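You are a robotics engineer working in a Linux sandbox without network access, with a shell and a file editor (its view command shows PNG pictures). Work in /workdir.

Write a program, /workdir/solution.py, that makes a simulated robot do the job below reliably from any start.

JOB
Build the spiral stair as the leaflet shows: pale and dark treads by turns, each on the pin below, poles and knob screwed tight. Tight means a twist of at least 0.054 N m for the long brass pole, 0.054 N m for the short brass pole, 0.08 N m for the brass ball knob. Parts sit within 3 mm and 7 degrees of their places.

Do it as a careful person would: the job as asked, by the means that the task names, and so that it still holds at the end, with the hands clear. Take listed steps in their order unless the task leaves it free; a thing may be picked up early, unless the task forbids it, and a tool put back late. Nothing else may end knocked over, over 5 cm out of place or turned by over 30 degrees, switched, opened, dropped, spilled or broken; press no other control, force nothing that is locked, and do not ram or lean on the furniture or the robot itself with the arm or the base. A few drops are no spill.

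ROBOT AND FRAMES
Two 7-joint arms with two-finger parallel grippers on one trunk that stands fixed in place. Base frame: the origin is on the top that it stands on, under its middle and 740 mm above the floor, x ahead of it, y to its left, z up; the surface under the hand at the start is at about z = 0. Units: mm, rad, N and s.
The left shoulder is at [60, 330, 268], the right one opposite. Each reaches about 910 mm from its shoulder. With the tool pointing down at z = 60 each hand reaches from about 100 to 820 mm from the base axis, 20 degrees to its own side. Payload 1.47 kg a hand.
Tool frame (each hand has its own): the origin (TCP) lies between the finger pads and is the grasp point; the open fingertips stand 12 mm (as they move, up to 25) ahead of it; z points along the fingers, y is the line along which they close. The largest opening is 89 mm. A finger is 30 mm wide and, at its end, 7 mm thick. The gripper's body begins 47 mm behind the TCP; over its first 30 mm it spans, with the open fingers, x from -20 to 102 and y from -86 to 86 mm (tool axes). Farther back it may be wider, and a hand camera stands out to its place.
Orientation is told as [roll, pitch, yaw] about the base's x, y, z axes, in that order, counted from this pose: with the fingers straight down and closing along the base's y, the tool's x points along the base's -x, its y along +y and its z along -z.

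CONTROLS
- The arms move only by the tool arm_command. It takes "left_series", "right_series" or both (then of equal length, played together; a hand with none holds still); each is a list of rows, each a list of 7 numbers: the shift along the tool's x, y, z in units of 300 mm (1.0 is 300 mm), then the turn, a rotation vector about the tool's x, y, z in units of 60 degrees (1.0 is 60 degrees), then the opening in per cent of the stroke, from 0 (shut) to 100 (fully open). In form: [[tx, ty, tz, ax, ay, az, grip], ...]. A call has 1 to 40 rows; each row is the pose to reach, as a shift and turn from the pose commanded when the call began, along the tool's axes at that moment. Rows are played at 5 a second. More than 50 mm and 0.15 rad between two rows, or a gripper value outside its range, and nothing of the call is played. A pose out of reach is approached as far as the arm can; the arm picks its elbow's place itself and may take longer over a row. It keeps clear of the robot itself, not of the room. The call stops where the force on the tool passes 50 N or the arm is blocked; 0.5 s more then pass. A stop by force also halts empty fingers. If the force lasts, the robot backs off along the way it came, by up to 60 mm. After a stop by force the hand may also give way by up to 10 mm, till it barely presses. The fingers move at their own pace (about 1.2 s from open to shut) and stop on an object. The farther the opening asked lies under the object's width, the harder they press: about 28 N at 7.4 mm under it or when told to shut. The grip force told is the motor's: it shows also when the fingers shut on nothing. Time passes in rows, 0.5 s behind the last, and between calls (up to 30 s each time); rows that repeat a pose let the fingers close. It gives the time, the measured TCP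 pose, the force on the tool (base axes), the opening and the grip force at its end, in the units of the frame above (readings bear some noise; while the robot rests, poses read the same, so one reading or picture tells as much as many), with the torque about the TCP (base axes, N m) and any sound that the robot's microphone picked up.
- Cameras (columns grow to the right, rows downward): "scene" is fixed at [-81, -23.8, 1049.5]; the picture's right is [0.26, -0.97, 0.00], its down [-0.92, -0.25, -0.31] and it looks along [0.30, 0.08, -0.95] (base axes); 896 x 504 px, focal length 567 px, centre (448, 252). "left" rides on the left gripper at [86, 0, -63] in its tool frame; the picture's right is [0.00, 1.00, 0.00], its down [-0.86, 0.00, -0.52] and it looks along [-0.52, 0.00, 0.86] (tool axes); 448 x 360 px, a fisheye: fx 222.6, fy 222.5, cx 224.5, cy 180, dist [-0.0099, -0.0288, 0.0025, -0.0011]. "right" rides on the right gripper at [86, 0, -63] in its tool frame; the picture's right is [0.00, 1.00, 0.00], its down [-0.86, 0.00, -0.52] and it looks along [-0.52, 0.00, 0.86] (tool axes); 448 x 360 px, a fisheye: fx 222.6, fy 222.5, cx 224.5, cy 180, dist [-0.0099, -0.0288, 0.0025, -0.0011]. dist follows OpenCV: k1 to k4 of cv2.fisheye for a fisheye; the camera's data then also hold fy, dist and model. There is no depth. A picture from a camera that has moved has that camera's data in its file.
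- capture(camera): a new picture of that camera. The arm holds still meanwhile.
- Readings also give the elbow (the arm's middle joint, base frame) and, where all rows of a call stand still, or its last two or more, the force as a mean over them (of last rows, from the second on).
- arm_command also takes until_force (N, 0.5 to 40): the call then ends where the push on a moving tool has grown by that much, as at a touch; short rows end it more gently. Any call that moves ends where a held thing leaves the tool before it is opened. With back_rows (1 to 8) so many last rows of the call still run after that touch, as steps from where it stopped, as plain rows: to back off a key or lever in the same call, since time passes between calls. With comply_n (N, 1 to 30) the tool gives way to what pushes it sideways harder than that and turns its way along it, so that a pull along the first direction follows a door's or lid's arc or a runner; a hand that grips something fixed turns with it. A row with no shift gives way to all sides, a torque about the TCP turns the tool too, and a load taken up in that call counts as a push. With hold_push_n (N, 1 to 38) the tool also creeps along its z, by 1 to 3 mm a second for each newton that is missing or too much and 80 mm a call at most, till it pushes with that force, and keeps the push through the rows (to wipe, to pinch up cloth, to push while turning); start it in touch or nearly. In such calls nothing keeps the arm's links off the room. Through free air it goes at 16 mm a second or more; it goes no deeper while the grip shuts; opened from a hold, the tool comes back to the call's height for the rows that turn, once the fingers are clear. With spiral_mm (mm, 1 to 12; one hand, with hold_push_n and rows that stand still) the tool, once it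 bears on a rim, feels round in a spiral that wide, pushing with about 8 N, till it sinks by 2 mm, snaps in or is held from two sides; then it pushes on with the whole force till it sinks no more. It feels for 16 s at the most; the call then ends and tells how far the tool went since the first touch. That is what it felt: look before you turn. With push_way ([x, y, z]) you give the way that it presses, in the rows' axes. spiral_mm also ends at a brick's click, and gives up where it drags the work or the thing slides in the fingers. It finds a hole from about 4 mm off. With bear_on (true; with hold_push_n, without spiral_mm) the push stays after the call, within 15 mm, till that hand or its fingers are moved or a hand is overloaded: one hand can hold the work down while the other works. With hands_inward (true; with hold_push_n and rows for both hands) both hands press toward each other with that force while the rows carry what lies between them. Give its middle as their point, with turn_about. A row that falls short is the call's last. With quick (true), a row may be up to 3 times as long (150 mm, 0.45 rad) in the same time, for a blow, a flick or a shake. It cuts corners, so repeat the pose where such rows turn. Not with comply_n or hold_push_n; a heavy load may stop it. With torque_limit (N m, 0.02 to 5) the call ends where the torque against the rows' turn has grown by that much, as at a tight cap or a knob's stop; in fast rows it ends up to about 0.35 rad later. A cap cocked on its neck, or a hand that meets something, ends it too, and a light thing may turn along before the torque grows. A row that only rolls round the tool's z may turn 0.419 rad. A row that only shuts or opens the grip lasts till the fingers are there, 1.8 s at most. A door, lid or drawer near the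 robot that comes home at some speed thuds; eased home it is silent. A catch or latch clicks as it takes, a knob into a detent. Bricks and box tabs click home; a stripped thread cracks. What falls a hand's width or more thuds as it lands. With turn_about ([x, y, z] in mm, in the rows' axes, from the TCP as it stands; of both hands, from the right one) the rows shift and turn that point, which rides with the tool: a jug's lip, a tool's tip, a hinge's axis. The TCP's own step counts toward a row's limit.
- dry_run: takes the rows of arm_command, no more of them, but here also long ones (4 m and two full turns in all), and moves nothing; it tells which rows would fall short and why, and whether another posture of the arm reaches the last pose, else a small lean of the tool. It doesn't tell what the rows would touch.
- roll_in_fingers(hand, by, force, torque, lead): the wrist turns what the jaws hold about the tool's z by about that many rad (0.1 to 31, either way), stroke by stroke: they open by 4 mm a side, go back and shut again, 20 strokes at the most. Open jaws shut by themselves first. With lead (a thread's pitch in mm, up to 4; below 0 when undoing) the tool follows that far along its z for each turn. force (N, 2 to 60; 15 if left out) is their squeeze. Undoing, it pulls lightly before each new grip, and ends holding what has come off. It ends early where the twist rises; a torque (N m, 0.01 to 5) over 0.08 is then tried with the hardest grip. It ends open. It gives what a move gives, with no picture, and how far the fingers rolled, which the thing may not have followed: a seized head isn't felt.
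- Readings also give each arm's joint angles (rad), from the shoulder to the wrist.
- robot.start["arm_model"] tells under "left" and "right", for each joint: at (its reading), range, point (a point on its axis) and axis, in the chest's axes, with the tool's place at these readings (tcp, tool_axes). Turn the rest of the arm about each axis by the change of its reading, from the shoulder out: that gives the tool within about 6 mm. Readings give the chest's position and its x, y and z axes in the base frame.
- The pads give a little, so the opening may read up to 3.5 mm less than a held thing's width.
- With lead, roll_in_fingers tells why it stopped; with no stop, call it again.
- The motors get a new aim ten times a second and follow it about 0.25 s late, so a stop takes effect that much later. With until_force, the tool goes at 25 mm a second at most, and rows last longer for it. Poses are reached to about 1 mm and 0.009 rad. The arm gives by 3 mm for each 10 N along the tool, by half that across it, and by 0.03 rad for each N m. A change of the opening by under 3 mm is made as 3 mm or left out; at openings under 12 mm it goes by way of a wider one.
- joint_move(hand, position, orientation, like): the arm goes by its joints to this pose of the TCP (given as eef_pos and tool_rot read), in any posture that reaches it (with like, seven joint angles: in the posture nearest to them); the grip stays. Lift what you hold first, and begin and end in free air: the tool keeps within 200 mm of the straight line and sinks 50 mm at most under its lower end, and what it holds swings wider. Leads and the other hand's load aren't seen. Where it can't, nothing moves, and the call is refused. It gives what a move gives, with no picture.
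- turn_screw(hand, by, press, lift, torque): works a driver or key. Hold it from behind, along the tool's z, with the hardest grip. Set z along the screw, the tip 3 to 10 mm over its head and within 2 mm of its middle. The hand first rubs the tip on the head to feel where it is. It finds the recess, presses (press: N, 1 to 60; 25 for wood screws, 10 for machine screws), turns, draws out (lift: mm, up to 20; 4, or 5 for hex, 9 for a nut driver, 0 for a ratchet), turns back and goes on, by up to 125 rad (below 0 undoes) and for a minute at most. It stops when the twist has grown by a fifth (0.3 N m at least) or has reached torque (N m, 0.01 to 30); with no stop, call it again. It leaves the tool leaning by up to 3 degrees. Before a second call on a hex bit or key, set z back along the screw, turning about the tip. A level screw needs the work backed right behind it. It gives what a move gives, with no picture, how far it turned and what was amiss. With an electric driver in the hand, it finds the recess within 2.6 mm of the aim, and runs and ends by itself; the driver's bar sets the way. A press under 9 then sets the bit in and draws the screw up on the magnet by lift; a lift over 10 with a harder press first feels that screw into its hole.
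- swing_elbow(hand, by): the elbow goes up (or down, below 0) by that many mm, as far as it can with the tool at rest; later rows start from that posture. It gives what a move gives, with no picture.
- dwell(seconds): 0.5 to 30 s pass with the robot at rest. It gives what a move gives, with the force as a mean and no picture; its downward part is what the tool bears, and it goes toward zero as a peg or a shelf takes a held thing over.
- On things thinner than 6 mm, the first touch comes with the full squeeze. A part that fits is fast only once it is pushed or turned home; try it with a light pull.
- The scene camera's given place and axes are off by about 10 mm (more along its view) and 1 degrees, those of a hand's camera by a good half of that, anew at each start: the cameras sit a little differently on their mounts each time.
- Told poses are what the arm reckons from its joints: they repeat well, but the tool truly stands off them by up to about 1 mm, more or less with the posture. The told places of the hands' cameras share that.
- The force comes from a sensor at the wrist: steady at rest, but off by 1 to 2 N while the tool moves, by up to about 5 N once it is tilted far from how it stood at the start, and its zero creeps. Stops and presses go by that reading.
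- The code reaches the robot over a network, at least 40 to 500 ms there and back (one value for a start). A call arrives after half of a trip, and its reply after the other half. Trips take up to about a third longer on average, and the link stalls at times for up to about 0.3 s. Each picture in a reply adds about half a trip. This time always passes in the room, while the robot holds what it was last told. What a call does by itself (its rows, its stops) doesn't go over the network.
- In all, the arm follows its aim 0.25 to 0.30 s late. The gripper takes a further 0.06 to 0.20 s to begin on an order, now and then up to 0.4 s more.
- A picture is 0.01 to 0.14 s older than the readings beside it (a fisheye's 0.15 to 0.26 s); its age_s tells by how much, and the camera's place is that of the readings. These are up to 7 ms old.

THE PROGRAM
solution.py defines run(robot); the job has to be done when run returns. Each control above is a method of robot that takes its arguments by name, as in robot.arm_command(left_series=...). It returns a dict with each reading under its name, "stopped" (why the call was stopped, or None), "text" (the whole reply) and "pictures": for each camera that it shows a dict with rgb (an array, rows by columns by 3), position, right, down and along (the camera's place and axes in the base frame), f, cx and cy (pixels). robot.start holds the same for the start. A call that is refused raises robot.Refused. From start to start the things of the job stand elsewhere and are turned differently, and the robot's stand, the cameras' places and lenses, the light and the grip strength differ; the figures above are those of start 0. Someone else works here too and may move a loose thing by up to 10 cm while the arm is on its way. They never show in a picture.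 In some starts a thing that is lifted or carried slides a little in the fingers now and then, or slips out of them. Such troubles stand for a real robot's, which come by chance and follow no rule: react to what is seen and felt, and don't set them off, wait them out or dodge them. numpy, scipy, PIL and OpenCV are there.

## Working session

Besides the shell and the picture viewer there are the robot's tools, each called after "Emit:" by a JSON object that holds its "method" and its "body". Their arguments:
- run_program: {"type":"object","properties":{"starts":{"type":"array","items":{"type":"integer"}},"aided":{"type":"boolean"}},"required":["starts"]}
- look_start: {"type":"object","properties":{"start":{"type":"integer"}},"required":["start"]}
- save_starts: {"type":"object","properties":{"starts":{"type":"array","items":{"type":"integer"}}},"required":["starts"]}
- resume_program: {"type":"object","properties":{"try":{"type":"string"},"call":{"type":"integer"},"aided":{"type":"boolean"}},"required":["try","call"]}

Start 0 reads:
time: 0.0
left_eef_pos: [414.4, 488.6, 250.2]
left_tool_rot: [0.0, 0.002, 0.0]
left_ft_force: [0.0, 0.0, 0.0]
left_moment: [0.0, 0.0, 0.0]
left_gripper_width: 88.9
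left_finger_force: 0.1
left_joint angles: [-1.08, -0.349, 0.59, 2.265, 0.208, 1.178, 2.541]
left_elbow: [57.8, 263.9, 558.1]
right_eef_pos: [462.7, -5.6, 336.6]
right_tool_rot: [0.0, 0.0, 0.0]
right_ft_force: [0.0, 0.0, 0.0]
right_moment: [0.0, 0.0, 0.0]
right_gripper_width: 88.9
right_finger_force: 0.1
right_joint angles: [0.496, 0.138, 0.202, 1.564, -0.028, 1.442, -2.442]
right_elbow: [135.0, -277.2, 551.0]
chest position: [-0.1, 0.1, 268.1]
chest axes: [[1.0, 0.0, 0.0], [0.0, 1.0, 0.0], [0.0, 0.0, 1.0]]
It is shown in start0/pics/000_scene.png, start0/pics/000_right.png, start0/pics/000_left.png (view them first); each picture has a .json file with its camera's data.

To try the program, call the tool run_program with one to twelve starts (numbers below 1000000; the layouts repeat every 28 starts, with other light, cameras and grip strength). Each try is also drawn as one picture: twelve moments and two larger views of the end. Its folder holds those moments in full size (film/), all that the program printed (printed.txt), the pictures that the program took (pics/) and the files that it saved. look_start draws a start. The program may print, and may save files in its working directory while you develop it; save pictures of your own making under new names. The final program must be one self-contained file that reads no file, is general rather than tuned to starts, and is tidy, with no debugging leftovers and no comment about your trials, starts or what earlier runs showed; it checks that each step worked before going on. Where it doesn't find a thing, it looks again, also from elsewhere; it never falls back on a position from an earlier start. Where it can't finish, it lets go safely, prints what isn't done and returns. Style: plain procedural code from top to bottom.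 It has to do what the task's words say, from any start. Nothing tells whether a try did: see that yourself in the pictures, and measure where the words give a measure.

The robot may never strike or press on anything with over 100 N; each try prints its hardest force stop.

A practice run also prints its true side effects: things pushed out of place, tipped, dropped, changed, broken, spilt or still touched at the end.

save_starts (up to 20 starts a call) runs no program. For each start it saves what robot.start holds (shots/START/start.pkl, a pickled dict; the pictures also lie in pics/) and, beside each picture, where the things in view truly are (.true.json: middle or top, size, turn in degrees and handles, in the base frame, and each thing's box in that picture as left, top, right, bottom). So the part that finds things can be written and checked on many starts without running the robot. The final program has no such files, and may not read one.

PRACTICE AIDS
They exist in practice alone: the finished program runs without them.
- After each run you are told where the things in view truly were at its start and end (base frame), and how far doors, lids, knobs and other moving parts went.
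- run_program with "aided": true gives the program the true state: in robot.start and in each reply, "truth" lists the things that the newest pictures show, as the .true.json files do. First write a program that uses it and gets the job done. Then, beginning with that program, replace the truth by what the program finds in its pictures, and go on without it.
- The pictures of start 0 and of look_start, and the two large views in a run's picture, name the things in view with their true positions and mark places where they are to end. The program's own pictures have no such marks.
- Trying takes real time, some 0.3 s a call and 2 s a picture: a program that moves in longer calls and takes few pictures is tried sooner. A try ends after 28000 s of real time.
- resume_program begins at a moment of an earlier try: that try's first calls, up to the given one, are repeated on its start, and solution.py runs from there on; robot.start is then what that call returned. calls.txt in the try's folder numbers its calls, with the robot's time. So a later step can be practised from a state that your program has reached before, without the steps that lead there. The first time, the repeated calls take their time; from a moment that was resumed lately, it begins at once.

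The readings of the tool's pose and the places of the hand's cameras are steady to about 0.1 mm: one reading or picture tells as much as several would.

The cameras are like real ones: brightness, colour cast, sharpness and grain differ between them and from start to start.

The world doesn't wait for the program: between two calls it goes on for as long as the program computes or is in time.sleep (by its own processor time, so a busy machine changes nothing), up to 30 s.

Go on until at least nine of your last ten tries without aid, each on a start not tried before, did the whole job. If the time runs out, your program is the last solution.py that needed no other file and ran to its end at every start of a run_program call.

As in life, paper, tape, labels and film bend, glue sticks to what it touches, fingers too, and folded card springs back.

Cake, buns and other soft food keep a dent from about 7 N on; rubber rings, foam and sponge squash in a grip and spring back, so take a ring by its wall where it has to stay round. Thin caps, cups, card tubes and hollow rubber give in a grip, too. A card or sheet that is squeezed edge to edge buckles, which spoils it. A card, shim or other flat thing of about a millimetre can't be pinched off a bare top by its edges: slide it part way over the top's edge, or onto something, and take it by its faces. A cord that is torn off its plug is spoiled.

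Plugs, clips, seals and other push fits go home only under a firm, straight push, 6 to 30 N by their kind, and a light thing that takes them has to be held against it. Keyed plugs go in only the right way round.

```bash
cd /workdir; ls -laR . | head -50; for f in start0/pics/*.json; do echo $f; cat $f; echo; done; nproc; free -g; python3 -c "import cv2, numpy, scipy; print(cv2.__version__, numpy.__version__, scipy.__version__)"; pip list 2>/dev/null
```

```text
.:
total 16
drwxr-xr-x  4 agent agent 4096 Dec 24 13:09 .
drwxr-xr-x 22 root  root  4096 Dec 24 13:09 ..
drwxr-xr-x  2 agent agent 4096 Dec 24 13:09 pics
drwxr-xr-x  3 agent agent 4096 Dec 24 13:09 start0

./pics:
total 8
drwxr-xr-x 2 agent agent 4096 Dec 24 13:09 .
drwxr-xr-x 4 agent agent 4096 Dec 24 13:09 ..

./start0:
total 12
drwxr-xr-x 3 agent agent 4096 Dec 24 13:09 .
drwxr-xr-x 4 agent agent 4096 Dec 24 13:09 ..
drwxr-xr-x 2 agent agent 4096 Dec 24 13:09 pics

./start0/pics:
total 1116
drwxr-xr-x 2 agent agent   4096 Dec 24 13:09 .
drwxr-xr-x 3 agent agent   4096 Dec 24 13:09 ..
-rw-r--r-- 1 agent agent    265 Jan  1  1970 000_left.json
-rw-r--r-- 1 agent agent 264154 Jan  1  1970 000_left.png
-rw-r--r-- 1 agent agent    270 Jan  1  1970 000_right.json
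-rw-r--r-- 1 agent agent 218364 Jan  1  1970 000_right.png
-rw-r--r-- 1 agent agent    194 Jan  1  1970 000_scene.json
-rw-r--r-- 1 agent agent 631107 Jan  1  1970 000_scene.png
start0/pics/000_left.json
{"position": [327.7, 488.8, 314.2], "right": [0.0014, 1.0, 0.0009], "down": [0.857, -0.0017, 0.5153], "along": [0.5153, 0.0, -0.857], "f": 222.6, "cx": 224.5, "cy": 180.0, "fy": 222.5, "dist": [-0.0099, -0.0288, 0.0025, -0.0011], "model": "fisheye", "age_s": 0.238}
start0/pics/000_right.json
{"position": [376.8, -5.8, 400.5], "right": [0.0016, 1.0, 0.0001], "down": [0.8568, -0.0014, 0.5157], "along": [0.5157, -0.0008, -0.8568], "f": 222.6, "cx": 224.5, "cy": 180.0, "fy": 222.5, "dist": [-0.0099, -0.0288, 0.0025, -0.0011], "model": "fisheye", "age_s": 0.169}
start0/pics/000_scene.json
{"position": [-81.0, -23.8, 1049.5], "right": [0.2612, -0.9653, 0.0], "down": [-0.9171, -0.2482, -0.3121], "along": [0.3013, 0.0815, -0.95], "f": 566.8, "cx": 448.0, "cy": 252.0, "age_s": 0.082}
2
               total        used        free      shared  buff/cache   available
Mem:               3           0           3           0           0           3
Swap:              0           0           0
4.12.0 2.3.5 1.16.1
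```

View /workdir/start0/pics/000_scene.png

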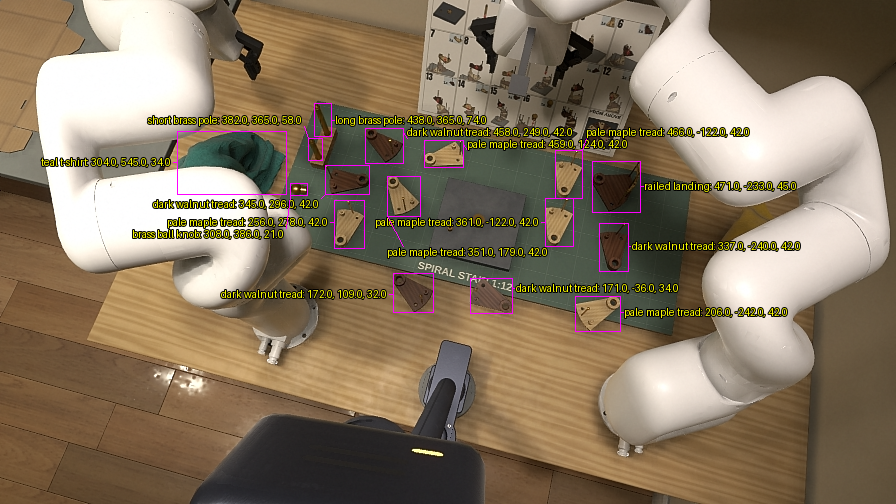

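View /workdir/start0/pics/000_right.png

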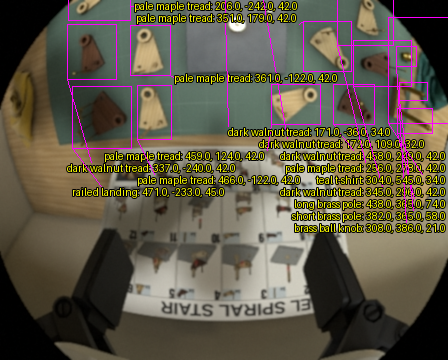

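View /workdir/start0/pics/000_left.png

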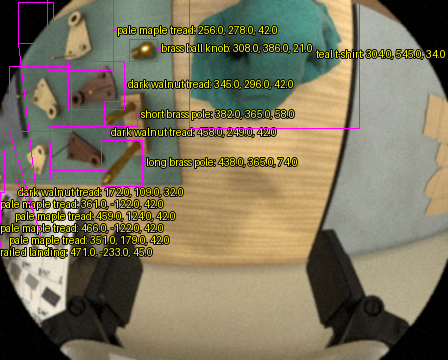

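Emit:
{"method": "save_starts", "body": {"starts": [0,1,2,3,4,5,6,7,8,9,10,11,12,13]}}

```text
shots/0: start.pkl, pics/000_scene.true.json, pics/000_right.true.json, pics/000_left.true.json
shots/1: start.pkl, pics/000_scene.true.json, pics/000_right.true.json, pics/000_left.true.json
shots/2: start.pkl, pics/000_scene.true.json, pics/000_right.true.json, pics/000_left.true.json
shots/3: start.pkl, pics/000_scene.true.json, pics/000_right.true.json, pics/000_left.true.json
shots/4: start.pkl, pics/000_scene.true.json, pics/000_right.true.json, pics/000_left.true.json
shots/5: start.pkl, pics/000_scene.true.json, pics/000_right.true.json, pics/000_left.true.json
shots/6: start.pkl, pics/000_scene.true.json, pics/000_right.true.json, pics/000_left.true.json
shots/7: start.pkl, pics/000_scene.true.json, pics/000_right.true.json, pics/000_left.true.json
shots/8: start.pkl, pics/000_scene.true.json, pics/000_right.true.json, pics/000_left.true.json
shots/9: start.pkl, pics/000_scene.true.json, pics/000_right.true.json, pics/000_left.true.json
shots/10: start.pkl, pics/000_scene.true.json, pics/000_right.true.json, pics/000_left.true.json
shots/11: start.pkl, pics/000_scene.true.json, pics/000_right.true.json, pics/000_left.true.json
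shots/12: start.pkl, pics/000_scene.true.json, pics/000_right.true.json, pics/000_left.true.json
shots/13: start.pkl, pics/000_scene.true.json, pics/000_right.true.json, pics/000_left.true.json
```

Emit:
{"method": "look_start", "body": {"start": 1}}

```text
time: 0.0
left_eef_pos: [408.9, 216.7, 312.0]
left_tool_rot: [0.0, 0.0, 0.002]
left_ft_force: [0.0, 0.0, 0.0]
left_moment: [0.0, 0.0, 0.0]
left_gripper_width: 88.8
left_finger_force: 0.0
left_joint angles: [1.356, -0.604, -0.792, 2.154, -0.419, 1.449, -2.426]
left_elbow: [67.0, 471.0, 529.9]
right_eef_pos: [379.4, -97.3, 324.6]
right_tool_rot: [0.0, 0.0, 0.001]
right_ft_force: [0.0, 0.0, 0.0]
right_moment: [0.0, 0.0, 0.0]
right_gripper_width: 88.8
right_finger_force: 0.0
right_joint angles: [0.798, -0.288, -0.145, 2.058, -0.042, 1.37, -2.475]
right_elbow: [42.2, -359.0, 563.9]
chest position: [0.1, 0.1, 267.9]
chest axes: [[1.0, 0.0004, 0.0], [-0.0004, 1.0, 0.0], [0.0, 0.0, 1.0]]
pictures: runs/002_start1/pics/000_scene.png, runs/002_start1/pics/000_right.png, runs/002_start1/pics/000_left.png
```

```bash
cd /workdir; ls -R shots/0 runs; python3 -c "
import json
for t in json.load(open('shots/0/pics/000_scene.true.json')): print(t)
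" || cat shots/0/pics/000_scene.true.json; python3 -c "
import pickle
s=pickle.load(open('shots/0/start.pkl','rb'))
for k,v in s.items():
    if k=='pictures':
        for c,p in v.items(): print(c,{a:(b if a!='rgb' else b.shape) for a,b in p.items()})
    else: print(k,v)
"
```

```text
runs:
002_start1

runs/002_start1:
pics

runs/002_start1/pics:
000_left.json
000_left.png
000_right.json
000_right.png
000_scene.json
000_scene.png

shots/0:
pics
start.pkl

shots/0/pics:
000_left.json
000_left.png
000_left.true.json
000_right.json
000_right.png
000_right.true.json
000_scene.json
000_scene.png
000_scene.true.json
time_s
things
stopped None
text time: 0.0
left_eef_pos: [414.4, 488.6, 250.2]
left_tool_rot: [0.0, 0.002, 0.0]
left_ft_force: [0.0, 0.0, 0.0]
left_moment: [0.0, 0.0, 0.0]
left_gripper_width: 88.9
left_finger_force: 0.1
left_joint angles: [-1.08, -0.349, 0.59, 2.265, 0.208, 1.178, 2.541]
left_elbow: [57.8, 263.9, 558.1]
right_eef_pos: [462.7, -5.6, 336.6]
right_tool_rot: [0.0, 0.0, 0.0]
right_ft_force: [0.0, 0.0, 0.0]
right_moment: [0.0, 0.0, 0.0]
right_gripper_width: 88.9
right_finger_force: 0.1
right_joint angles: [0.496, 0.138, 0.202, 1.564, -0.028, 1.442, -2.442]
right_elbow: [135.0, -277.2, 551.0]
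chest position: [-0.1, 0.1, 268.1]
chest axes: [[1.0, 0.0, 0.0], [0.0, 1.0, 0.0], [0.0, 0.0, 1.0]]
time 0.0
left_eef_pos [414.4, 488.6, 250.2]
left_tool_rot [0.0, 0.002, 0.0]
left_ft_force [0.0, 0.0, 0.0]
left_moment [0.0, 0.0, 0.0]
left_gripper_width 88.9
left_finger_force 0.1
left_joint angles [-1.08, -0.349, 0.59, 2.265, 0.208, 1.178, 2.541]
left_elbow [57.8, 263.9, 558.1]
right_eef_pos [462.7, -5.6, 336.6]
right_tool_rot [0.0, 0.0, 0.0]
right_ft_force [0.0, 0.0, 0.0]
right_moment [0.0, 0.0, 0.0]
right_gripper_width 88.9
right_finger_force 0.1
right_joint angles [0.496, 0.138, 0.202, 1.564, -0.028, 1.442, -2.442]
right_elbow [135.0, -277.2, 551.0]
chest position [-0.1, 0.1, 268.1]
chest axes [[1.0, 0.0, 0.0], [0.0, 1.0, 0.0], [0.0, 0.0, 1.0]]
scene {'position': array([ -81. ,  -23.8, 1049.5]), 'right': array([ 0.2612, -0.9653,  0.    ]), 'down': array([-0.9171, -0.2482, -0.3121]), 'along': array([ 0.3013,  0.0815, -0.95  ]), 'f': 566.8, 'cx': 448.0, 'cy': 252.0, 'age_s': 0.082, 'rgb': (504, 896, 3)}
right {'position': array([376.8,  -5.8, 400.5]), 'right': array([1.6e-03, 1.0e+00, 1.0e-04]), 'down': array([ 0.8568, -0.0014,  0.5157]), 'along': array([ 5.157e-01, -8.000e-04, -8.568e-01]), 'f': 222.6, 'cx': 224.5, 'cy': 180.0, 'fy': 222.5, 'dist': array([-0.0099, -0.0288,  0.0025, -0.0011]), 'model': 'fisheye', 'age_s': 0.169, 'rgb': (360, 448, 3)}
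left {'position': array([327.7, 488.8, 314.2]), 'right': array([1.4e-03, 1.0e+00, 9.0e-04]), 'down': array([ 0.857 , -0.0017,  0.5153]), 'along': array([ 0.5153,  0.    , -0.857 ]), 'f': 222.6, 'cx': 224.5, 'cy': 180.0, 'fy': 222.5, 'dist': array([-0.0099, -0.0288,  0.0025, -0.0011]), 'model': 'fisheye', 'age_s': 0.238, 'rgb': (360, 448, 3)}
arm_model {'left': {'at': [-1.08001, -0.34976, 0.58957, 2.26631, 0.20682, 1.1781, 2.5419], 'range': [[-3.05433, 3.05433], [-2.02458, 2.05949], [-3.05433, 3.05433], [-0.05236, 3.15905], [-3.05433, 3.05433], [-1.65806, 3.10669], [-3.05433, 3.05433]], 'point': [[60.0, 330.0, 0.0], [60.0, 330.0, 0.0], [12.7, 241.4, 275.3], [57.7, 263.8, 290.2], [351.9, 445.5, 229.0], [351.9, 445.5, 229.0], [414.6, 488.4, 132.0]], 'axis': [[0.0, 0.0, -1.0], [-0.8819, 0.4714, 0.0], [0.1615, 0.3022, -0.9395], [-0.4868, 0.8525, 0.1905], [-0.7626, -0.5211, 0.3833], [-0.5639, 0.8258, 0.0008], [0.0011, -0.0003, 1.0]], 'slides': [False, False, False, False, False, False, False], 'tcp': [414.4, 488.5, -17.8], 'tool_axes': [[-1.0, 0.0006, 0.0011], [0.0006, 1.0, 0.0003], [-0.0011, 0.0003, -1.0]]}, 'right': {'at': [0.49515, 0.13858, 0.20176, 1.56434, -0.0281, 1.44234, -2.44259], 'range': [[-3.05433, 3.05433], [-2.02458, 2.05949], [-3.05433, 3.05433], [-0.05236, 3.15905], [-3.05433, 3.05433], [-1.65806, 3.10669], [-3.05433, 3.05433]], 'point': [[60.0, -330.0, 0.0], [60.0, -330.0, 0.0], [95.6, -310.8, 290.2], [135.5, -277.3, 283.1], [404.6, -54.1, 315.7], [404.6, -54.1, 315.7], [462.7, -5.3, 218.7]], 'axis': [[0.0, 0.0, 1.0], [-0.4752, 0.8799, 0.0], [0.1216, 0.0657, 0.9904], [-0.6401, 0.7678, 0.0277], [0.7593, 0.6378, -0.129], [-0.6432, 0.7657, -0.0002], [-0.0005, -0.0007, -1.0]], 'slides': [False, False, False, False, False, False, False], 'tcp': [462.6, -5.4, 68.9],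 'tool_axes': [[-1.0, 0.0004, 0.0005], [0.0004, 1.0, -0.0007], [-0.0005, -0.0007, -1.0]]}}
```

View /workdir/runs/002_start1/pics/000_scene.png

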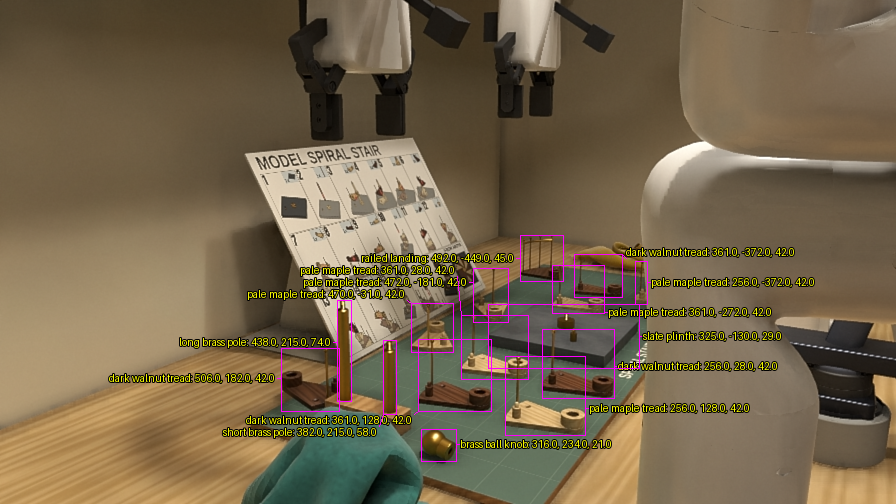

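```bash
cd /workdir; python3 -c "
import json
for t in json.load(open('shots/0/pics/000_scene.true.json'))['things']: print(t)
print()
for t in json.load(open('shots/1/pics/000_scene.true.json'))['things']: print(t)
"
python3 -c "
from PIL import Image
ims=[Image.open(f'shots/{i}/pics/000_scene.png') for i in range(14)]
print([im.size for im in ims])
for k in range(0,14,4):
    M=Image.new('RGB',(1792,1008))
    for j,im in enumerate(ims[k:k+4]): M.paste(im,((j%2)*896,(j//2)*504))
    M.save(f'/tmp/m{k}.png')
"
```

```text
{'name': 'pale maple tread', 'centre': [206.0, -242.0, 42.0], 'size': [80.0, 55.0, 65.0], 'yaw': 114.0, 'tilt': 0, 'foot_top_z': [10.0, 75.0], 'box': [575, 296, 620, 331]}
{'name': 'dark walnut tread', 'centre': [172.0, 109.0, 32.0], 'size': [80.0, 55.0, 65.0], 'yaw': -132.0, 'tilt': 0, 'foot_top_z': [0.0, 65.0], 'box': [393, 273, 433, 312]}
{'name': 'pale maple tread', 'centre': [361.0, -122.0, 42.0], 'size': [80.0, 55.0, 65.0], 'yaw': -15.0, 'tilt': 0, 'foot_top_z': [10.0, 75.0], 'box': [545, 198, 573, 246]}
{'name': 'dark walnut tread', 'centre': [458.0, 249.0, 42.0], 'size': [80.0, 55.0, 65.0], 'yaw': -130.0, 'tilt': 0, 'foot_top_z': [10.0, 75.0], 'box': [365, 128, 403, 163]}
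{'name': 'pale maple tread', 'centre': [459.0, 124.0, 42.0], 'size': [80.0, 55.0, 65.0], 'yaw': -74.0, 'tilt': 0, 'foot_top_z': [10.0, 75.0], 'box': [424, 140, 463, 167]}
{'name': 'dark walnut tread', 'centre': [171.0, -36.0, 34.0], 'size': [80.0, 55.0, 65.0], 'yaw': 62.0, 'tilt': 19, 'foot_top_z': [-10.0, 79.0], 'box': [470, 278, 512, 313]}
{'name': 'pale maple tread', 'centre': [256.0, 278.0, 42.0], 'size': [80.0, 55.0, 65.0], 'yaw': -15.0, 'tilt': 0, 'foot_top_z': [10.0, 75.0], 'box': [334, 200, 364, 248]}
{'name': 'dark walnut tread', 'centre': [337.0, -240.0, 42.0], 'size': [80.0, 55.0, 65.0], 'yaw': -6.0, 'tilt': 0, 'foot_top_z': [10.0, 75.0], 'box': [599, 223, 628, 271]}
{'name': 'pale maple tread', 'centre': [466.0, -122.0, 42.0], 'size': [80.0, 55.0, 65.0], 'yaw': -15.0, 'tilt': 0, 'foot_top_z': [10.0, 75.0], 'box': [555, 150, 582, 198]}
{'name': 'dark walnut tread', 'centre': [345.0, 296.0, 42.0], 'size': [80.0, 55.0, 65.0], 'yaw': 88.0, 'tilt': 0, 'foot_top_z': [10.0, 75.0], 'box': [325, 165, 369, 194]}
{'name': 'pale maple tread', 'centre': [351.0, 179.0, 42.0], 'size': [80.0, 55.0, 65.0], 'yaw': -152.0, 'tilt': 0, 'foot_top_z': [10.0, 75.0], 'box': [387, 176, 420, 216]}
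{'name': 'railed landing', 'centre': [471.0, -233.0, 45.0], 'size': [80.0, 79.0, 71.0], 'yaw': -143.0, 'tilt': 0, 'foot_top_z': [10.0, 81.0], 'box': [592, 161, 640, 212]}
{'name': 'long brass pole', 'centre': [438.0, 365.0, 74.0], 'size': [12.0, 12.0, 128.0], 'yaw': 90.0, 'tilt': 0, 'foot_top_z': [10.0, 138.0], 'box': [314, 103, 331, 136]}
{'name': 'short brass pole', 'centre': [382.0, 365.0, 58.0], 'size': [12.0, 12.0, 95.0], 'yaw': 90.0, 'tilt': 0, 'foot_top_z': [10.0, 105.0], 'box': [308, 138, 322, 160]}
{'name': 'brass ball knob', 'centre': [308.0, 386.0, 21.0], 'size': [24.0, 24.0, 31.0], 'yaw': -80.0, 'tilt': 81, 'foot_top_z': [7.0, 36.0], 'box': [290, 183, 307, 195]}
{'name': 'teal t-shirt', 'centre': [304.0, 545.0, 34.0], 'corners': [[202.0, 569.0, 2.0], [379.0, 442.0, 6.0], [411.0, 525.0, 13.0], [314.0, 654.0, 9.0]], 'top_z': 120.0, 'own_corners': [[373.0, 545.0, 2.0], [316.0, 545.0, 1.0], [275.0, 639.0, 1.0], [363.0, 463.0, 5.0]], 'lies_open': 0.21, 'neck': [213.0, 550.0, 2.0], 'box': [177, 131, 286, 194]}

{'name': 'pale maple tread', 'centre': [256.0, -372.0, 42.0], 'size': [80.0, 55.0, 65.0], 'yaw': -15.0, 'tilt': 0, 'foot_top_z': [10.0, 75.0], 'box': [635, 261, 647, 304]}
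{'name': 'dark walnut tread', 'centre': [256.0, 28.0, 42.0], 'size': [80.0, 55.0, 65.0], 'yaw': -15.0, 'tilt': 0, 'foot_top_z': [10.0, 75.0], 'box': [542, 329, 614, 398]}
{'name': 'pale maple tread', 'centre': [361.0, -272.0, 42.0], 'size': [80.0, 55.0, 65.0], 'yaw': -15.0, 'tilt': 0, 'foot_top_z': [10.0, 75.0], 'box': [552, 265, 604, 313]}
{'name': 'dark walnut tread', 'centre': [506.0, 182.0, 42.0], 'size': [80.0, 55.0, 65.0], 'yaw': 158.0, 'tilt': 0, 'foot_top_z': [10.0, 75.0], 'box': [281, 348, 339, 411]}
{'name': 'pale maple tread', 'centre': [470.0, -31.0, 42.0], 'size': [80.0, 55.0, 65.0], 'yaw': 101.0, 'tilt': 0, 'foot_top_z': [10.0, 75.0], 'box': [411, 303, 453, 352]}
{'name': 'dark walnut tread', 'centre': [173.0, -218.0, 35.0], 'size': [80.0, 55.0, 65.0], 'yaw': 60.0, 'tilt': 19, 'foot_top_z': [-10.0, 80.0]}
{'name': 'pale maple tread', 'centre': [256.0, 128.0, 42.0], 'size': [80.0, 55.0, 65.0], 'yaw': -15.0, 'tilt': 0, 'foot_top_z': [10.0, 75.0], 'box': [505, 356, 585, 435]}
{'name': 'dark walnut tread', 'centre': [361.0, -372.0, 42.0], 'size': [80.0, 55.0, 65.0], 'yaw': -15.0, 'tilt': 0, 'foot_top_z': [10.0, 75.0], 'box': [574, 254, 622, 297]}
{'name': 'pale maple tread', 'centre': [472.0, -181.0, 42.0], 'size': [80.0, 55.0, 65.0], 'yaw': -73.0, 'tilt': 0, 'foot_top_z': [10.0, 75.0], 'box': [473, 268, 508, 322]}
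{'name': 'dark walnut tread', 'centre': [361.0, 128.0, 42.0], 'size': [80.0, 55.0, 65.0], 'yaw': -15.0, 'tilt': 0, 'foot_top_z': [10.0, 75.0], 'box': [418, 339, 491, 411]}
{'name': 'pale maple tread', 'centre': [361.0, 28.0, 42.0], 'size': [80.0, 55.0, 65.0], 'yaw': -15.0, 'tilt': 0, 'foot_top_z': [10.0, 75.0], 'box': [461, 315, 528, 379]}
{'name': 'railed landing', 'centre': [492.0, -449.0, 45.0], 'size': [80.0, 79.0, 71.0], 'yaw': -73.0, 'tilt': 0, 'foot_top_z': [10.0, 81.0], 'box': [520, 235, 563, 281]}
{'name': 'long brass pole', 'centre': [438.0, 215.0, 74.0], 'size': [12.0, 12.0, 128.0], 'yaw': 90.0, 'tilt': 0, 'foot_top_z': [10.0, 138.0], 'box': [337, 300, 351, 401]}
{'name': 'short brass pole', 'centre': [382.0, 215.0, 58.0], 'size': [12.0, 12.0, 95.0], 'yaw': 90.0, 'tilt': 0, 'foot_top_z': [10.0, 105.0], 'box': [383, 340, 396, 414]}
{'name': 'brass ball knob', 'centre': [316.0, 234.0, 21.0], 'size': [24.0, 24.0, 31.0], 'yaw': 175.0, 'tilt': 81, 'foot_top_z': [7.0, 36.0], 'box': [421, 429, 456, 461]}
{'name': 'slate plinth', 'centre': [325.0, -130.0, 29.0], 'size': [160.0, 160.0, 38.0], 'yaw': -90.0, 'tilt': 0, 'foot_top_z': [10.0, 48.0], 'box': [488, 304, 639, 368]}
[(896, 504), (896, 504), (896, 504), (896, 504), (896, 504), (896, 504), (896, 504), (896, 504), (896, 504), (896, 504), (896, 504), (896, 504), (896, 504), (896, 504)]
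```

Emit:
{"method": "save_starts", "body": {"starts": [14,15,16,17,18,19,20,21,22,23,24,25,26,27]}}

```text
shots/14: start.pkl, pics/000_scene.true.json, pics/000_right.true.json, pics/000_left.true.json
shots/15: start.pkl, pics/000_scene.true.json, pics/000_right.true.json, pics/000_left.true.json
shots/16: start.pkl, pics/000_scene.true.json, pics/000_right.true.json, pics/000_left.true.json
shots/17: start.pkl, pics/000_scene.true.json, pics/000_right.true.json, pics/000_left.true.json
shots/18: start.pkl, pics/000_scene.true.json, pics/000_right.true.json, pics/000_left.true.json
shots/19: start.pkl, pics/000_scene.true.json, pics/000_right.true.json, pics/000_left.true.json
shots/20: start.pkl, pics/000_scene.true.json, pics/000_right.true.json, pics/000_left.true.json
shots/21: start.pkl, pics/000_scene.true.json, pics/000_right.true.json, pics/000_left.true.json
shots/22: start.pkl, pics/000_scene.true.json, pics/000_right.true.json, pics/000_left.true.json
shots/23: start.pkl, pics/000_scene.true.json, pics/000_right.true.json, pics/000_left.true.json
shots/24: start.pkl, pics/000_scene.true.json, pics/000_right.true.json, pics/000_left.true.json
shots/25: start.pkl, pics/000_scene.true.json, pics/000_right.true.json, pics/000_left.true.json
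shots/26: start.pkl, pics/000_scene.true.json, pics/000_right.true.json, pics/000_left.true.json
shots/27: start.pkl, pics/000_scene.true.json, pics/000_right.true.json, pics/000_left.true.json
```

View /tmp/m0.png

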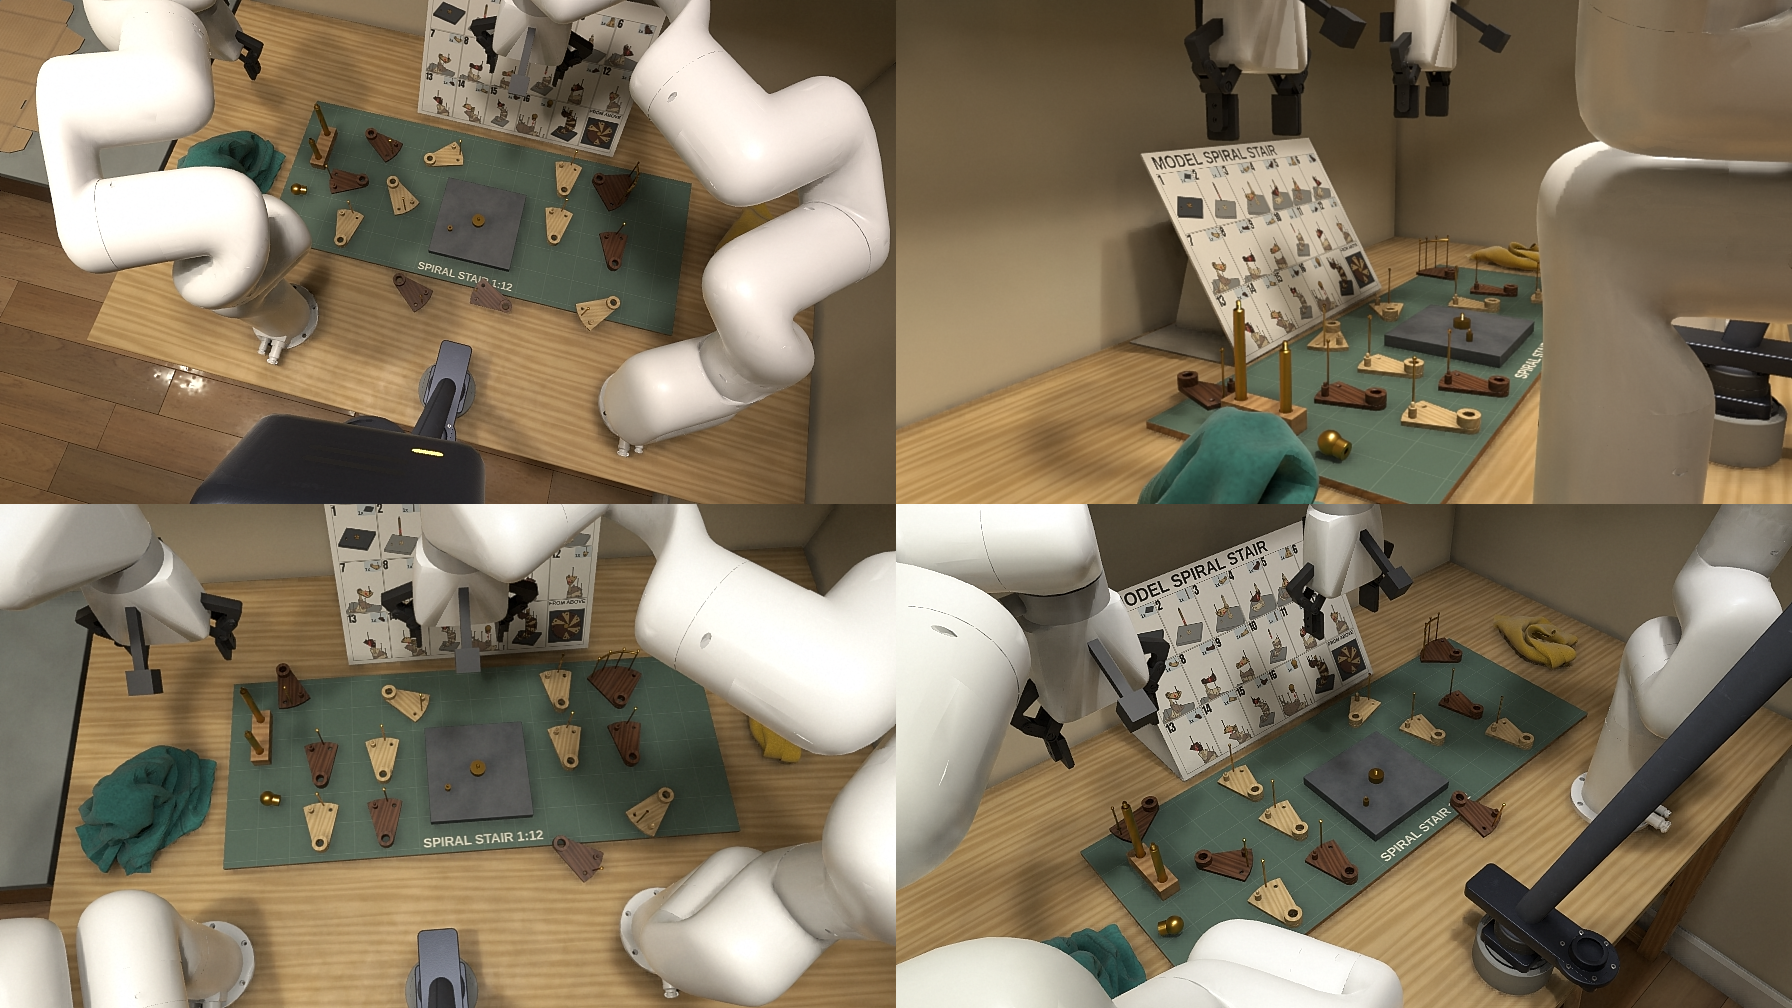

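View /tmp/m4.png

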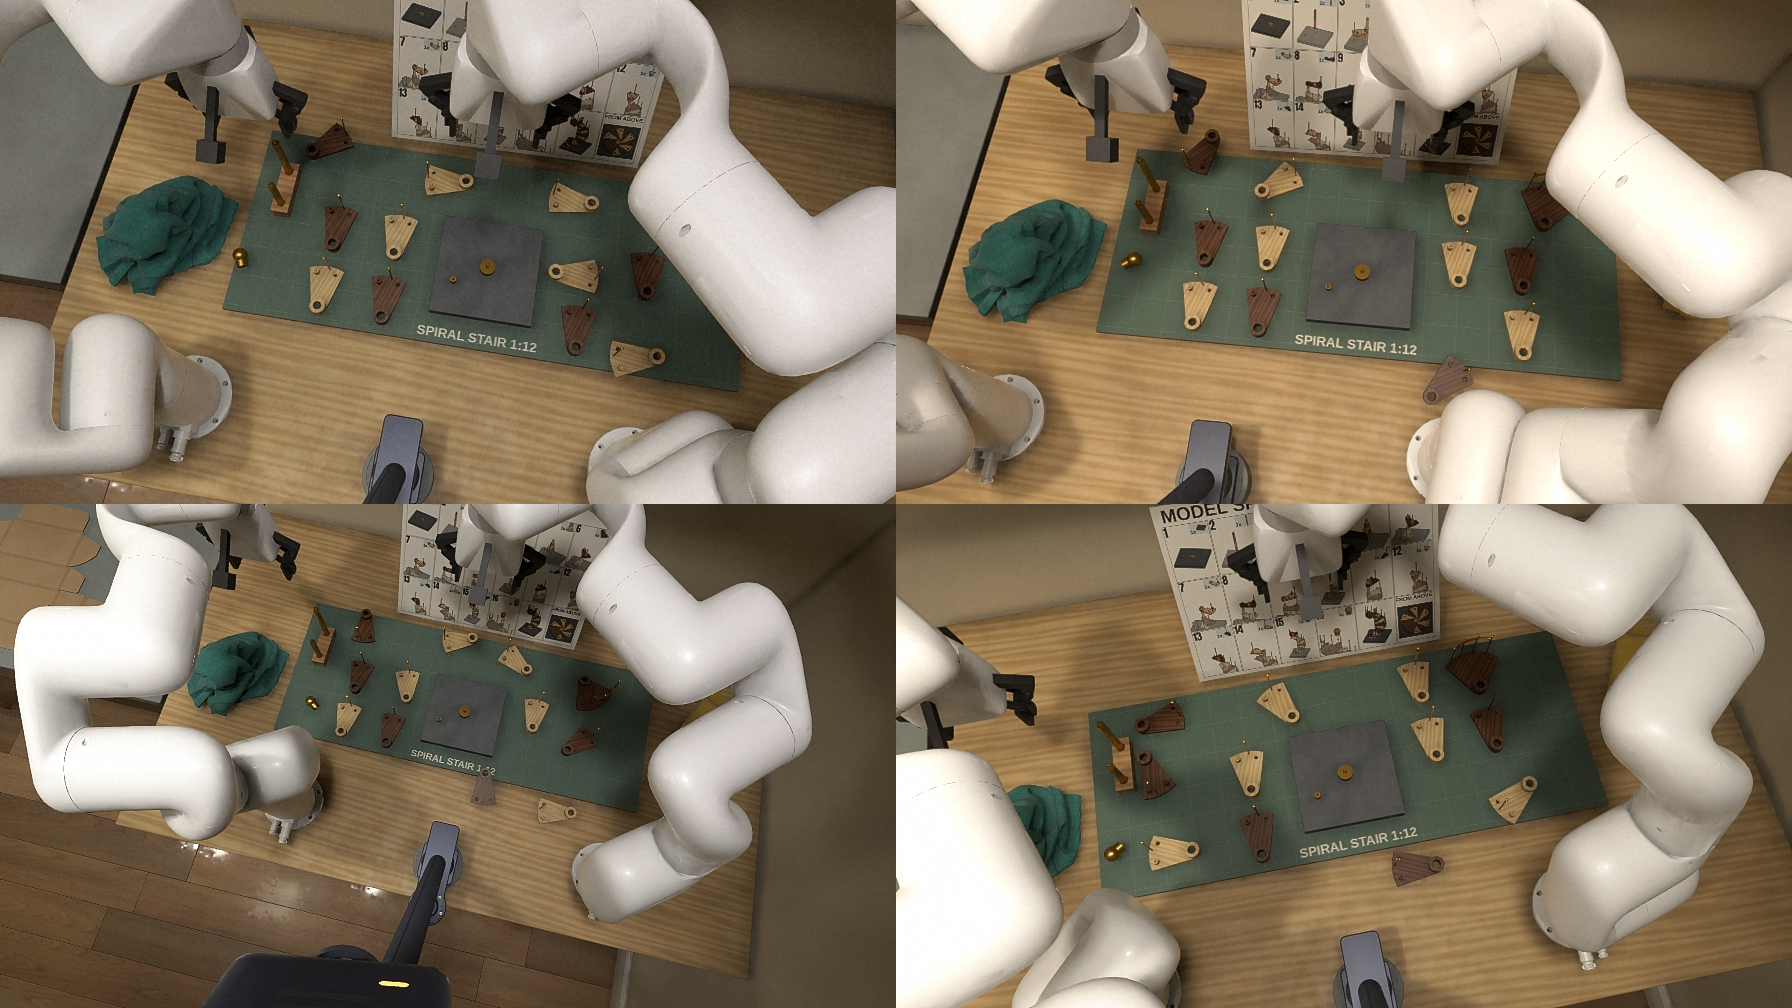

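```bash
cd /workdir; cat > truthall.py <<'E'
import json,pickle,numpy as np,sys
def things(i):
    d={}
    for c in ['scene','right','left']:
        for t in json.load(open(f'shots/{i}/pics/000_{c}.true.json'))['things']:
            d[(t['name'],tuple(t['centre']))]=t
    return list(d.values())
if __name__=='__main__':
  for i in range(28):
    s=pickle.load(open(f'shots/{i}/start.pkl','rb'))
    T=things(i)
    p=s['pictures']['scene']
    print(i,'L',s['left_eef_pos'],'R',s['right_eef_pos'],'cam',p['position'],p['f'],len(T))
    for t in T:
        if 'tread' in t['name'] and t['tilt']==0 and t['foot_top_z'][0]==10: continue
        print('    ',t['name'].split()[0],t['name'].split()[-1],[int(x) for x in t['centre']],t.get('yaw'),t.get('tilt'),end=';')
    print()
E
python3 truthall.py
```

```text
0 L [414.4, 488.6, 250.2] R [462.7, -5.6, 336.6] cam [ -81.   -23.8 1049.5] 566.8 16
     dark tread [172, 109, 32] -132.0 0;     dark tread [171, -36, 34] 62.0 19;     railed landing [471, -233, 45] -143.0 0;     long pole [438, 365, 74] 90.0 0;     short pole [382, 365, 58] 90.0 0;     brass knob [308, 386, 21] -80.0 81;     teal t-shirt [304, 545, 34] None None;
1 L [408.9, 216.7, 312.0] R [379.4, -97.3, 324.6] cam [ 20.  730.  332.9] 692.4 16
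     dark tread [173, -218, 35] 60.0 19;     railed landing [492, -449, 45] -73.0 0;     long pole [438, 215, 74] 90.0 0;     short pole [382, 215, 58] 90.0 0;     brass knob [316, 234, 21] 175.0 81;     slate plinth [325, -130, 29] -90.0 0;
2 L [377.5, 266.6, 347.4] R [388.4, -51.3, 331.8] cam [-52.6 -12.7 990.6] 649.5 16
     dark tread [181, -225, 40] -144.0 9;     railed landing [474, -323, 45] -35.0 0;     long pole [438, 265, 74] 90.0 0;     short pole [382, 265, 58] 90.0 0;     brass knob [303, 249, 21] -103.0 81;     slate plinth [325, -80, 29] -90.0 0;
3 L [365.7, 284.2, 316.7] R [386.1, -65.6, 299.6] cam [-181.1  477.1  778.1] 692.4 16
     dark tread [180, -157, 39] 176.0 11;     railed landing [499, -417, 45] -22.0 0;     long pole [438, 265, 74] 90.0 0;     short pole [382, 265, 58] 90.0 0;     brass knob [319, 293, 21] 113.0 81;     slate plinth [325, -80, 29] -90.0 0;
4 L [390.2, 246.8, 281.8] R [386.6, -64.4, 355.4] cam [ -23.1  -75.8 1077.2] 692.4 16
     railed landing [505, -376, 45] -52.0 0;     long pole [438, 265, 74] 90.0 0;     short pole [382, 265, 58] 90.0 0;     brass knob [284, 309, 21] -155.0 81;     teal t-shirt [304, 445, 34] None None;
5 L [382.1, 86.0, 354.4] R [413.8, -206.6, 303.7] cam [ -26.9 -193.6 1028.5] 692.4 16
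     dark tread [173, -314, 38] -59.0 9;     railed landing [480, -465, 45] -47.0 0;     long pole [438, 165, 74] 90.0 0;     short pole [382, 165, 58] 90.0 0;     brass knob [316, 183, 21] 176.0 81;     slate plinth [325, -180, 29] -90.0 0;
6 L [412.6, 408.4, 299.7] R [461.6, 24.8, 322.5] cam [ -48.4  -23.  1034.5] 496.9 16
     pale tread [155, -214, 32] 84.0 0;     dark tread [174, -65, 38] 175.0 10;     railed landing [440, -252, 45] -175.0 0;     long pole [438, 365, 74] 90.0 0;     short pole [382, 365, 58] 90.0 0;     brass knob [274, 352, 21] -123.0 81;     stair leaflet [639, 20, 133] -90.0 0;
7 L [387.0, 393.4, 307.6] R [506.8, -11.1, 297.4] cam [  -8.4   23.6 1049.2] 692.4 16
     dark tread [156, -108, 32] 69.0 0;     railed landing [474, -274, 45] -35.0 0;     long pole [438, 315, 74] 90.0 0;     short pole [382, 315, 58] 90.0 0;     brass knob [272, 343, 21] -53.0 81;     stair leaflet [639, -30, 133] -90.0 0;
8 L [385.2, 255.0, 316.6] R [387.9, -56.4, 312.0] cam [-317.1  555.5 1089.1] 692.4 16
     pale tread [179, -322, 38] 93.0 13;     dark tread [525, 230, 42] 45.0 13;     railed landing [474, -324, 45] -35.0 0;     long pole [438, 265, 74] 90.0 0;     short pole [382, 265, 58] 90.0 0;     brass knob [265, 248, 21] -108.0 81;     slate plinth [325, -80, 29] -90.0 0;
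9 L [402.4, 309.9, 323.8] R [505.7, -98.7, 273.9] cam [ 112.9  252.3 1007.4] 574.1 16
     dark tread [153, 18, 32] 53.0 0;     dark tread [156, -186, 32] 55.0 0;     railed landing [474, -323, 45] -35.0 0;     long pole [438, 265, 74] 90.0 0;     short pole [382, 265, 58] 90.0 0;     brass knob [269, 260, 21] -8.0 81;     stair leaflet [644, -80, 133] -91.0 0;
10 L [370.0, 385.0, 314.1] R [462.7, -13.0, 301.3] cam [  84.8   54.  1022.5] 692.4 16
     railed landing [468, -208, 45] -90.0 0;     long pole [438, 365, 74] 90.0 0;     short pole [382, 365, 58] 90.0 0;     brass knob [313, 383, 21] -113.0 81;     stair leaflet [643, -55, 133] -90.0 0;
11 L [365.9, 282.9, 324.4] R [493.8, -22.0, 261.3] cam [  60.2   12.4 1077.9] 580.2 16
     dark tread [107, -168, 32] -13.0 0;     railed landing [394, -384, 45] 140.0 0;     long pole [388, 315, 74] 90.0 0;     short pole [332, 315, 58] 90.0 0;     brass knob [273, 313, 21] 23.0 81;     stair leaflet [594, -24, 133] -90.0 0;
12 L [449.2, 256.0, 299.7] R [376.8, -108.0, 348.3] cam [-165.4 1029.   555.2] 692.4 16
     railed landing [471, -381, 45] 158.0 0;     long pole [438, 265, 74] 90.0 0;     short pole [382, 265, 58] 90.0 0;     brass knob [342, 251, 21] 111.0 81;     slate plinth [325, -80, 29] -90.0 0;
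13 L [421.7, 327.9, 271.9] R [461.6, -31.6, 274.7] cam [ -92.6  -41.9 1032.3] 603.1 16
     dark tread [117, 54, 37] -79.0 12;     dark tread [114, -132, 38] -45.0 9;     railed landing [424, -273, 45] -35.0 0;     long pole [388, 315, 74] 90.0 0;     short pole [332, 315, 58] 90.0 0;     brass knob [211, 346, 21] -138.0 81;     stair leaflet [589, -30, 133] -90.0 0;
14 L [393.1, 244.5, 278.3] R [376.7, -105.9, 321.6] cam [ -10.6 -198.7 1006.8] 669.2 16
     railed landing [478, -335, 45] -2.0 0;     long pole [438, 265, 74] 90.0 0;     short pole [382, 265, 58] 90.0 0;     brass knob [337, 309, 21] 118.0 80;     slate plinth [325, -80, 29] -90.0 0;
15 L [409.6, 493.5, 301.3] R [461.6, 30.7, 348.6] cam [  -9.7   91.7 1124.5] 692.1 16
     pale tread [151, -215, 34] 28.0 12;     railed landing [477, -268, 45] 26.0 0;     long pole [438, 365, 74] 90.0 0;     short pole [382, 365, 58] 90.0 0;     brass knob [290, 365, 26] 90.0 0;     teal t-shirt [304, 545, 34] None None;
16 L [451.8, 292.7, 251.9] R [442.3, -135.6, 262.9] cam [-46.5 441.5 938.9] 692.4 16
     pale tread [187, -332, 40] -101.0 15;     dark tread [176, -196, 39] -9.0 9;     railed landing [511, -415, 45] -20.0 0;     long pole [438, 265, 74] 90.0 0;     short pole [382, 265, 58] 90.0 0;     brass knob [266, 300, 21] -87.0 81;     stair leaflet [639, -80, 133] -90.0 0;
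17 L [411.4, 211.9, 302.7] R [456.4, -75.4, 268.9] cam [  11.9   31.9 1091.2] 647.1 16
     dark tread [152, -220, 32] 84.0 0;     railed landing [508, -411, 45] -163.0 0;     long pole [438, 265, 74] 90.0 0;     short pole [382, 265, 58] 90.0 0;     brass knob [294, 338, 16] 86.0 0;     stair leaflet [639, -98, 133] -89.0 0;
18 L [356.5, 497.2, 330.8] R [390.3, 32.8, 349.8] cam [-286.8  893.7 1537.1] 692.4 16
     pale tread [159, -231, 32] 179.0 0;     dark tread [171, -118, 38] -47.0 9;     railed landing [282, -330, 45] 179.0 0;     long pole [438, 365, 74] 90.0 0;     short pole [382, 365, 58] 90.0 0;     brass knob [319, 416, 21] 27.0 81;     teal t-shirt [303, 545, 34] None None;
19 L [443.2, 428.8, 319.7] R [458.1, 61.5, 259.1] cam [ -59.8   68.6 1064.2] 611.4 16
     pale tread [167, -243, 38] -18.0 8;     dark tread [174, -63, 38] 108.0 11;     railed landing [476, -268, 45] 94.0 0;     long pole [438, 365, 74] 90.0 0;     short pole [382, 365, 58] 90.0 0;     brass knob [337, 407, 21] -171.0 81;     stair leaflet [640, 86, 133] -89.0 0;
20 L [330.6, 464.2, 360.3] R [462.5, 14.1, 336.8] cam [   3.8   61.  1106.3] 643.0 16
     pale tread [174, -218, 38] -68.0 10;     dark tread [182, -32, 38] 80.0 19;     railed landing [470, -288, 45] 170.0 0;     long pole [438, 365, 74] 90.0 0;     short pole [382, 365, 58] 90.0 0;     brass knob [322, 376, 21] -48.0 81;     stair leaflet [639, 20, 133] -90.0 0;
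21 L [391.6, 247.6, 296.3] R [387.0, -60.3, 283.8] cam [ -24.2 -229.  1406.6] 692.4 16
     dark tread [179, 22, 39] -7.0 10;     dark tread [179, -204, 39] 112.0 12;     railed landing [509, -391, 45] -114.0 0;     long pole [438, 265, 74] 90.0 0;     short pole [382, 265, 58] 90.0 0;     brass knob [258, 264, 21] 66.0 81;     slate plinth [325, -80, 29] -90.0 0;
22 L [368.6, 280.0, 337.6] R [388.5, -46.5, 330.7] cam [-53.4 -36.3 973.7] 672.4 16
     dark tread [179, -222, 39] -78.0 12;     railed landing [281, -423, 45] -169.0 0;     long pole [438, 265, 74] 90.0 0;     short pole [382, 265, 58] 90.0 0;     brass knob [273, 246, 21] 147.0 81;     slate plinth [325, -80, 29] -90.0 0;
23 L [395.9, 239.1, 338.9] R [453.9, -92.2, 262.1] cam [ -34.5  -25.3 1078.3] 692.4 16
     dark tread [163, -226, 36] 42.0 11;     railed landing [511, -405, 45] -162.0 0;     long pole [438, 265, 74] 90.0 0;     short pole [382, 265, 58] 90.0 0;     brass knob [301, 315, 21] -11.0 81;     stair leaflet [635, -71, 133] -90.0 0;
24 L [406.9, 345.2, 270.2] R [385.3, -74.6, 330.8] cam [ -43.  -161.2 1044.6] 669.6 16
     dark tread [169, -208, 32] 91.0 0;     railed landing [473, -347, 45] -71.0 0;     long pole [438, 315, 74] 90.0 0;     short pole [382, 315, 58] 90.0 0;     brass knob [284, 360, 21] 179.0 81;     teal t-shirt [303, 495, 34] None None;
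25 L [369.6, 277.8, 328.4] R [492.2, -105.7, 278.7] cam [  35.    45.7 1027.1] 562.0 16
     dark tread [165, 25, 34] 76.0 14;     dark tread [181, -157, 39] -1.0 11;     railed landing [412, -429, 45] -148.0 0;     long pole [438, 265, 74] 90.0 0;     short pole [382, 265, 58] 90.0 0;     brass knob [290, 265, 26] 90.0 0;     stair leaflet [644, -73, 133] -89.0 0;
26 L [448.6, 405.2, 294.4] R [461.6, -22.5, 294.9] cam [ -46.2   51.9 1052.3] 639.2 16
     pale tread [191, -286, 41] -110.0 15;     dark tread [157, -109, 32] -1.0 0;     railed landing [354, -382, 45] -179.0 0;     long pole [438, 315, 74] 90.0 0;     short pole [382, 315, 58] 90.0 0;     brass knob [320, 340, 21] -169.0 81;     stair leaflet [639, -30, 133] -90.0 0;
27 L [427.4, 417.0, 331.1] R [462.5, 10.9, 321.5] cam [  10.    66.6 1085.6] 631.7 16
     pale tread [157, -232, 37] 154.0 8;     dark tread [168, 116, 32] 92.0 0;     dark tread [185, -129, 39] -91.0 18;     railed landing [479, -246, 45] 167.0 0;     long pole [438, 365, 74] 90.0 0;     short pole [382, 365, 58] 90.0 0;     brass knob [264, 357, 21] -154.0 81;     stair leaflet [639, 20, 133] -90.0 0;
```

```bash
cd /workdir; python3 -c "
from PIL import Image
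ims=[Image.open(f'shots/{i}/pics/000_scene.png') for i in range(28)]
for k,(a,b) in enumerate([(8,17),(17,28)]):
    n=b-a
    M=Image.new('RGB',(3*640,((n+2)//3)*360))
    for j,im in enumerate(ims[a:b]): M.paste(im.resize((640,360),Image.LANCZOS),((j%3)*640,(j//3)*360))
    M.save(f'/tmp/n{k}.png')
ims[3].crop((200,0,500,290)).resize((1200,1160),Image.LANCZOS).save('/tmp/leaf.png')
"
```

```text
(no output)
```

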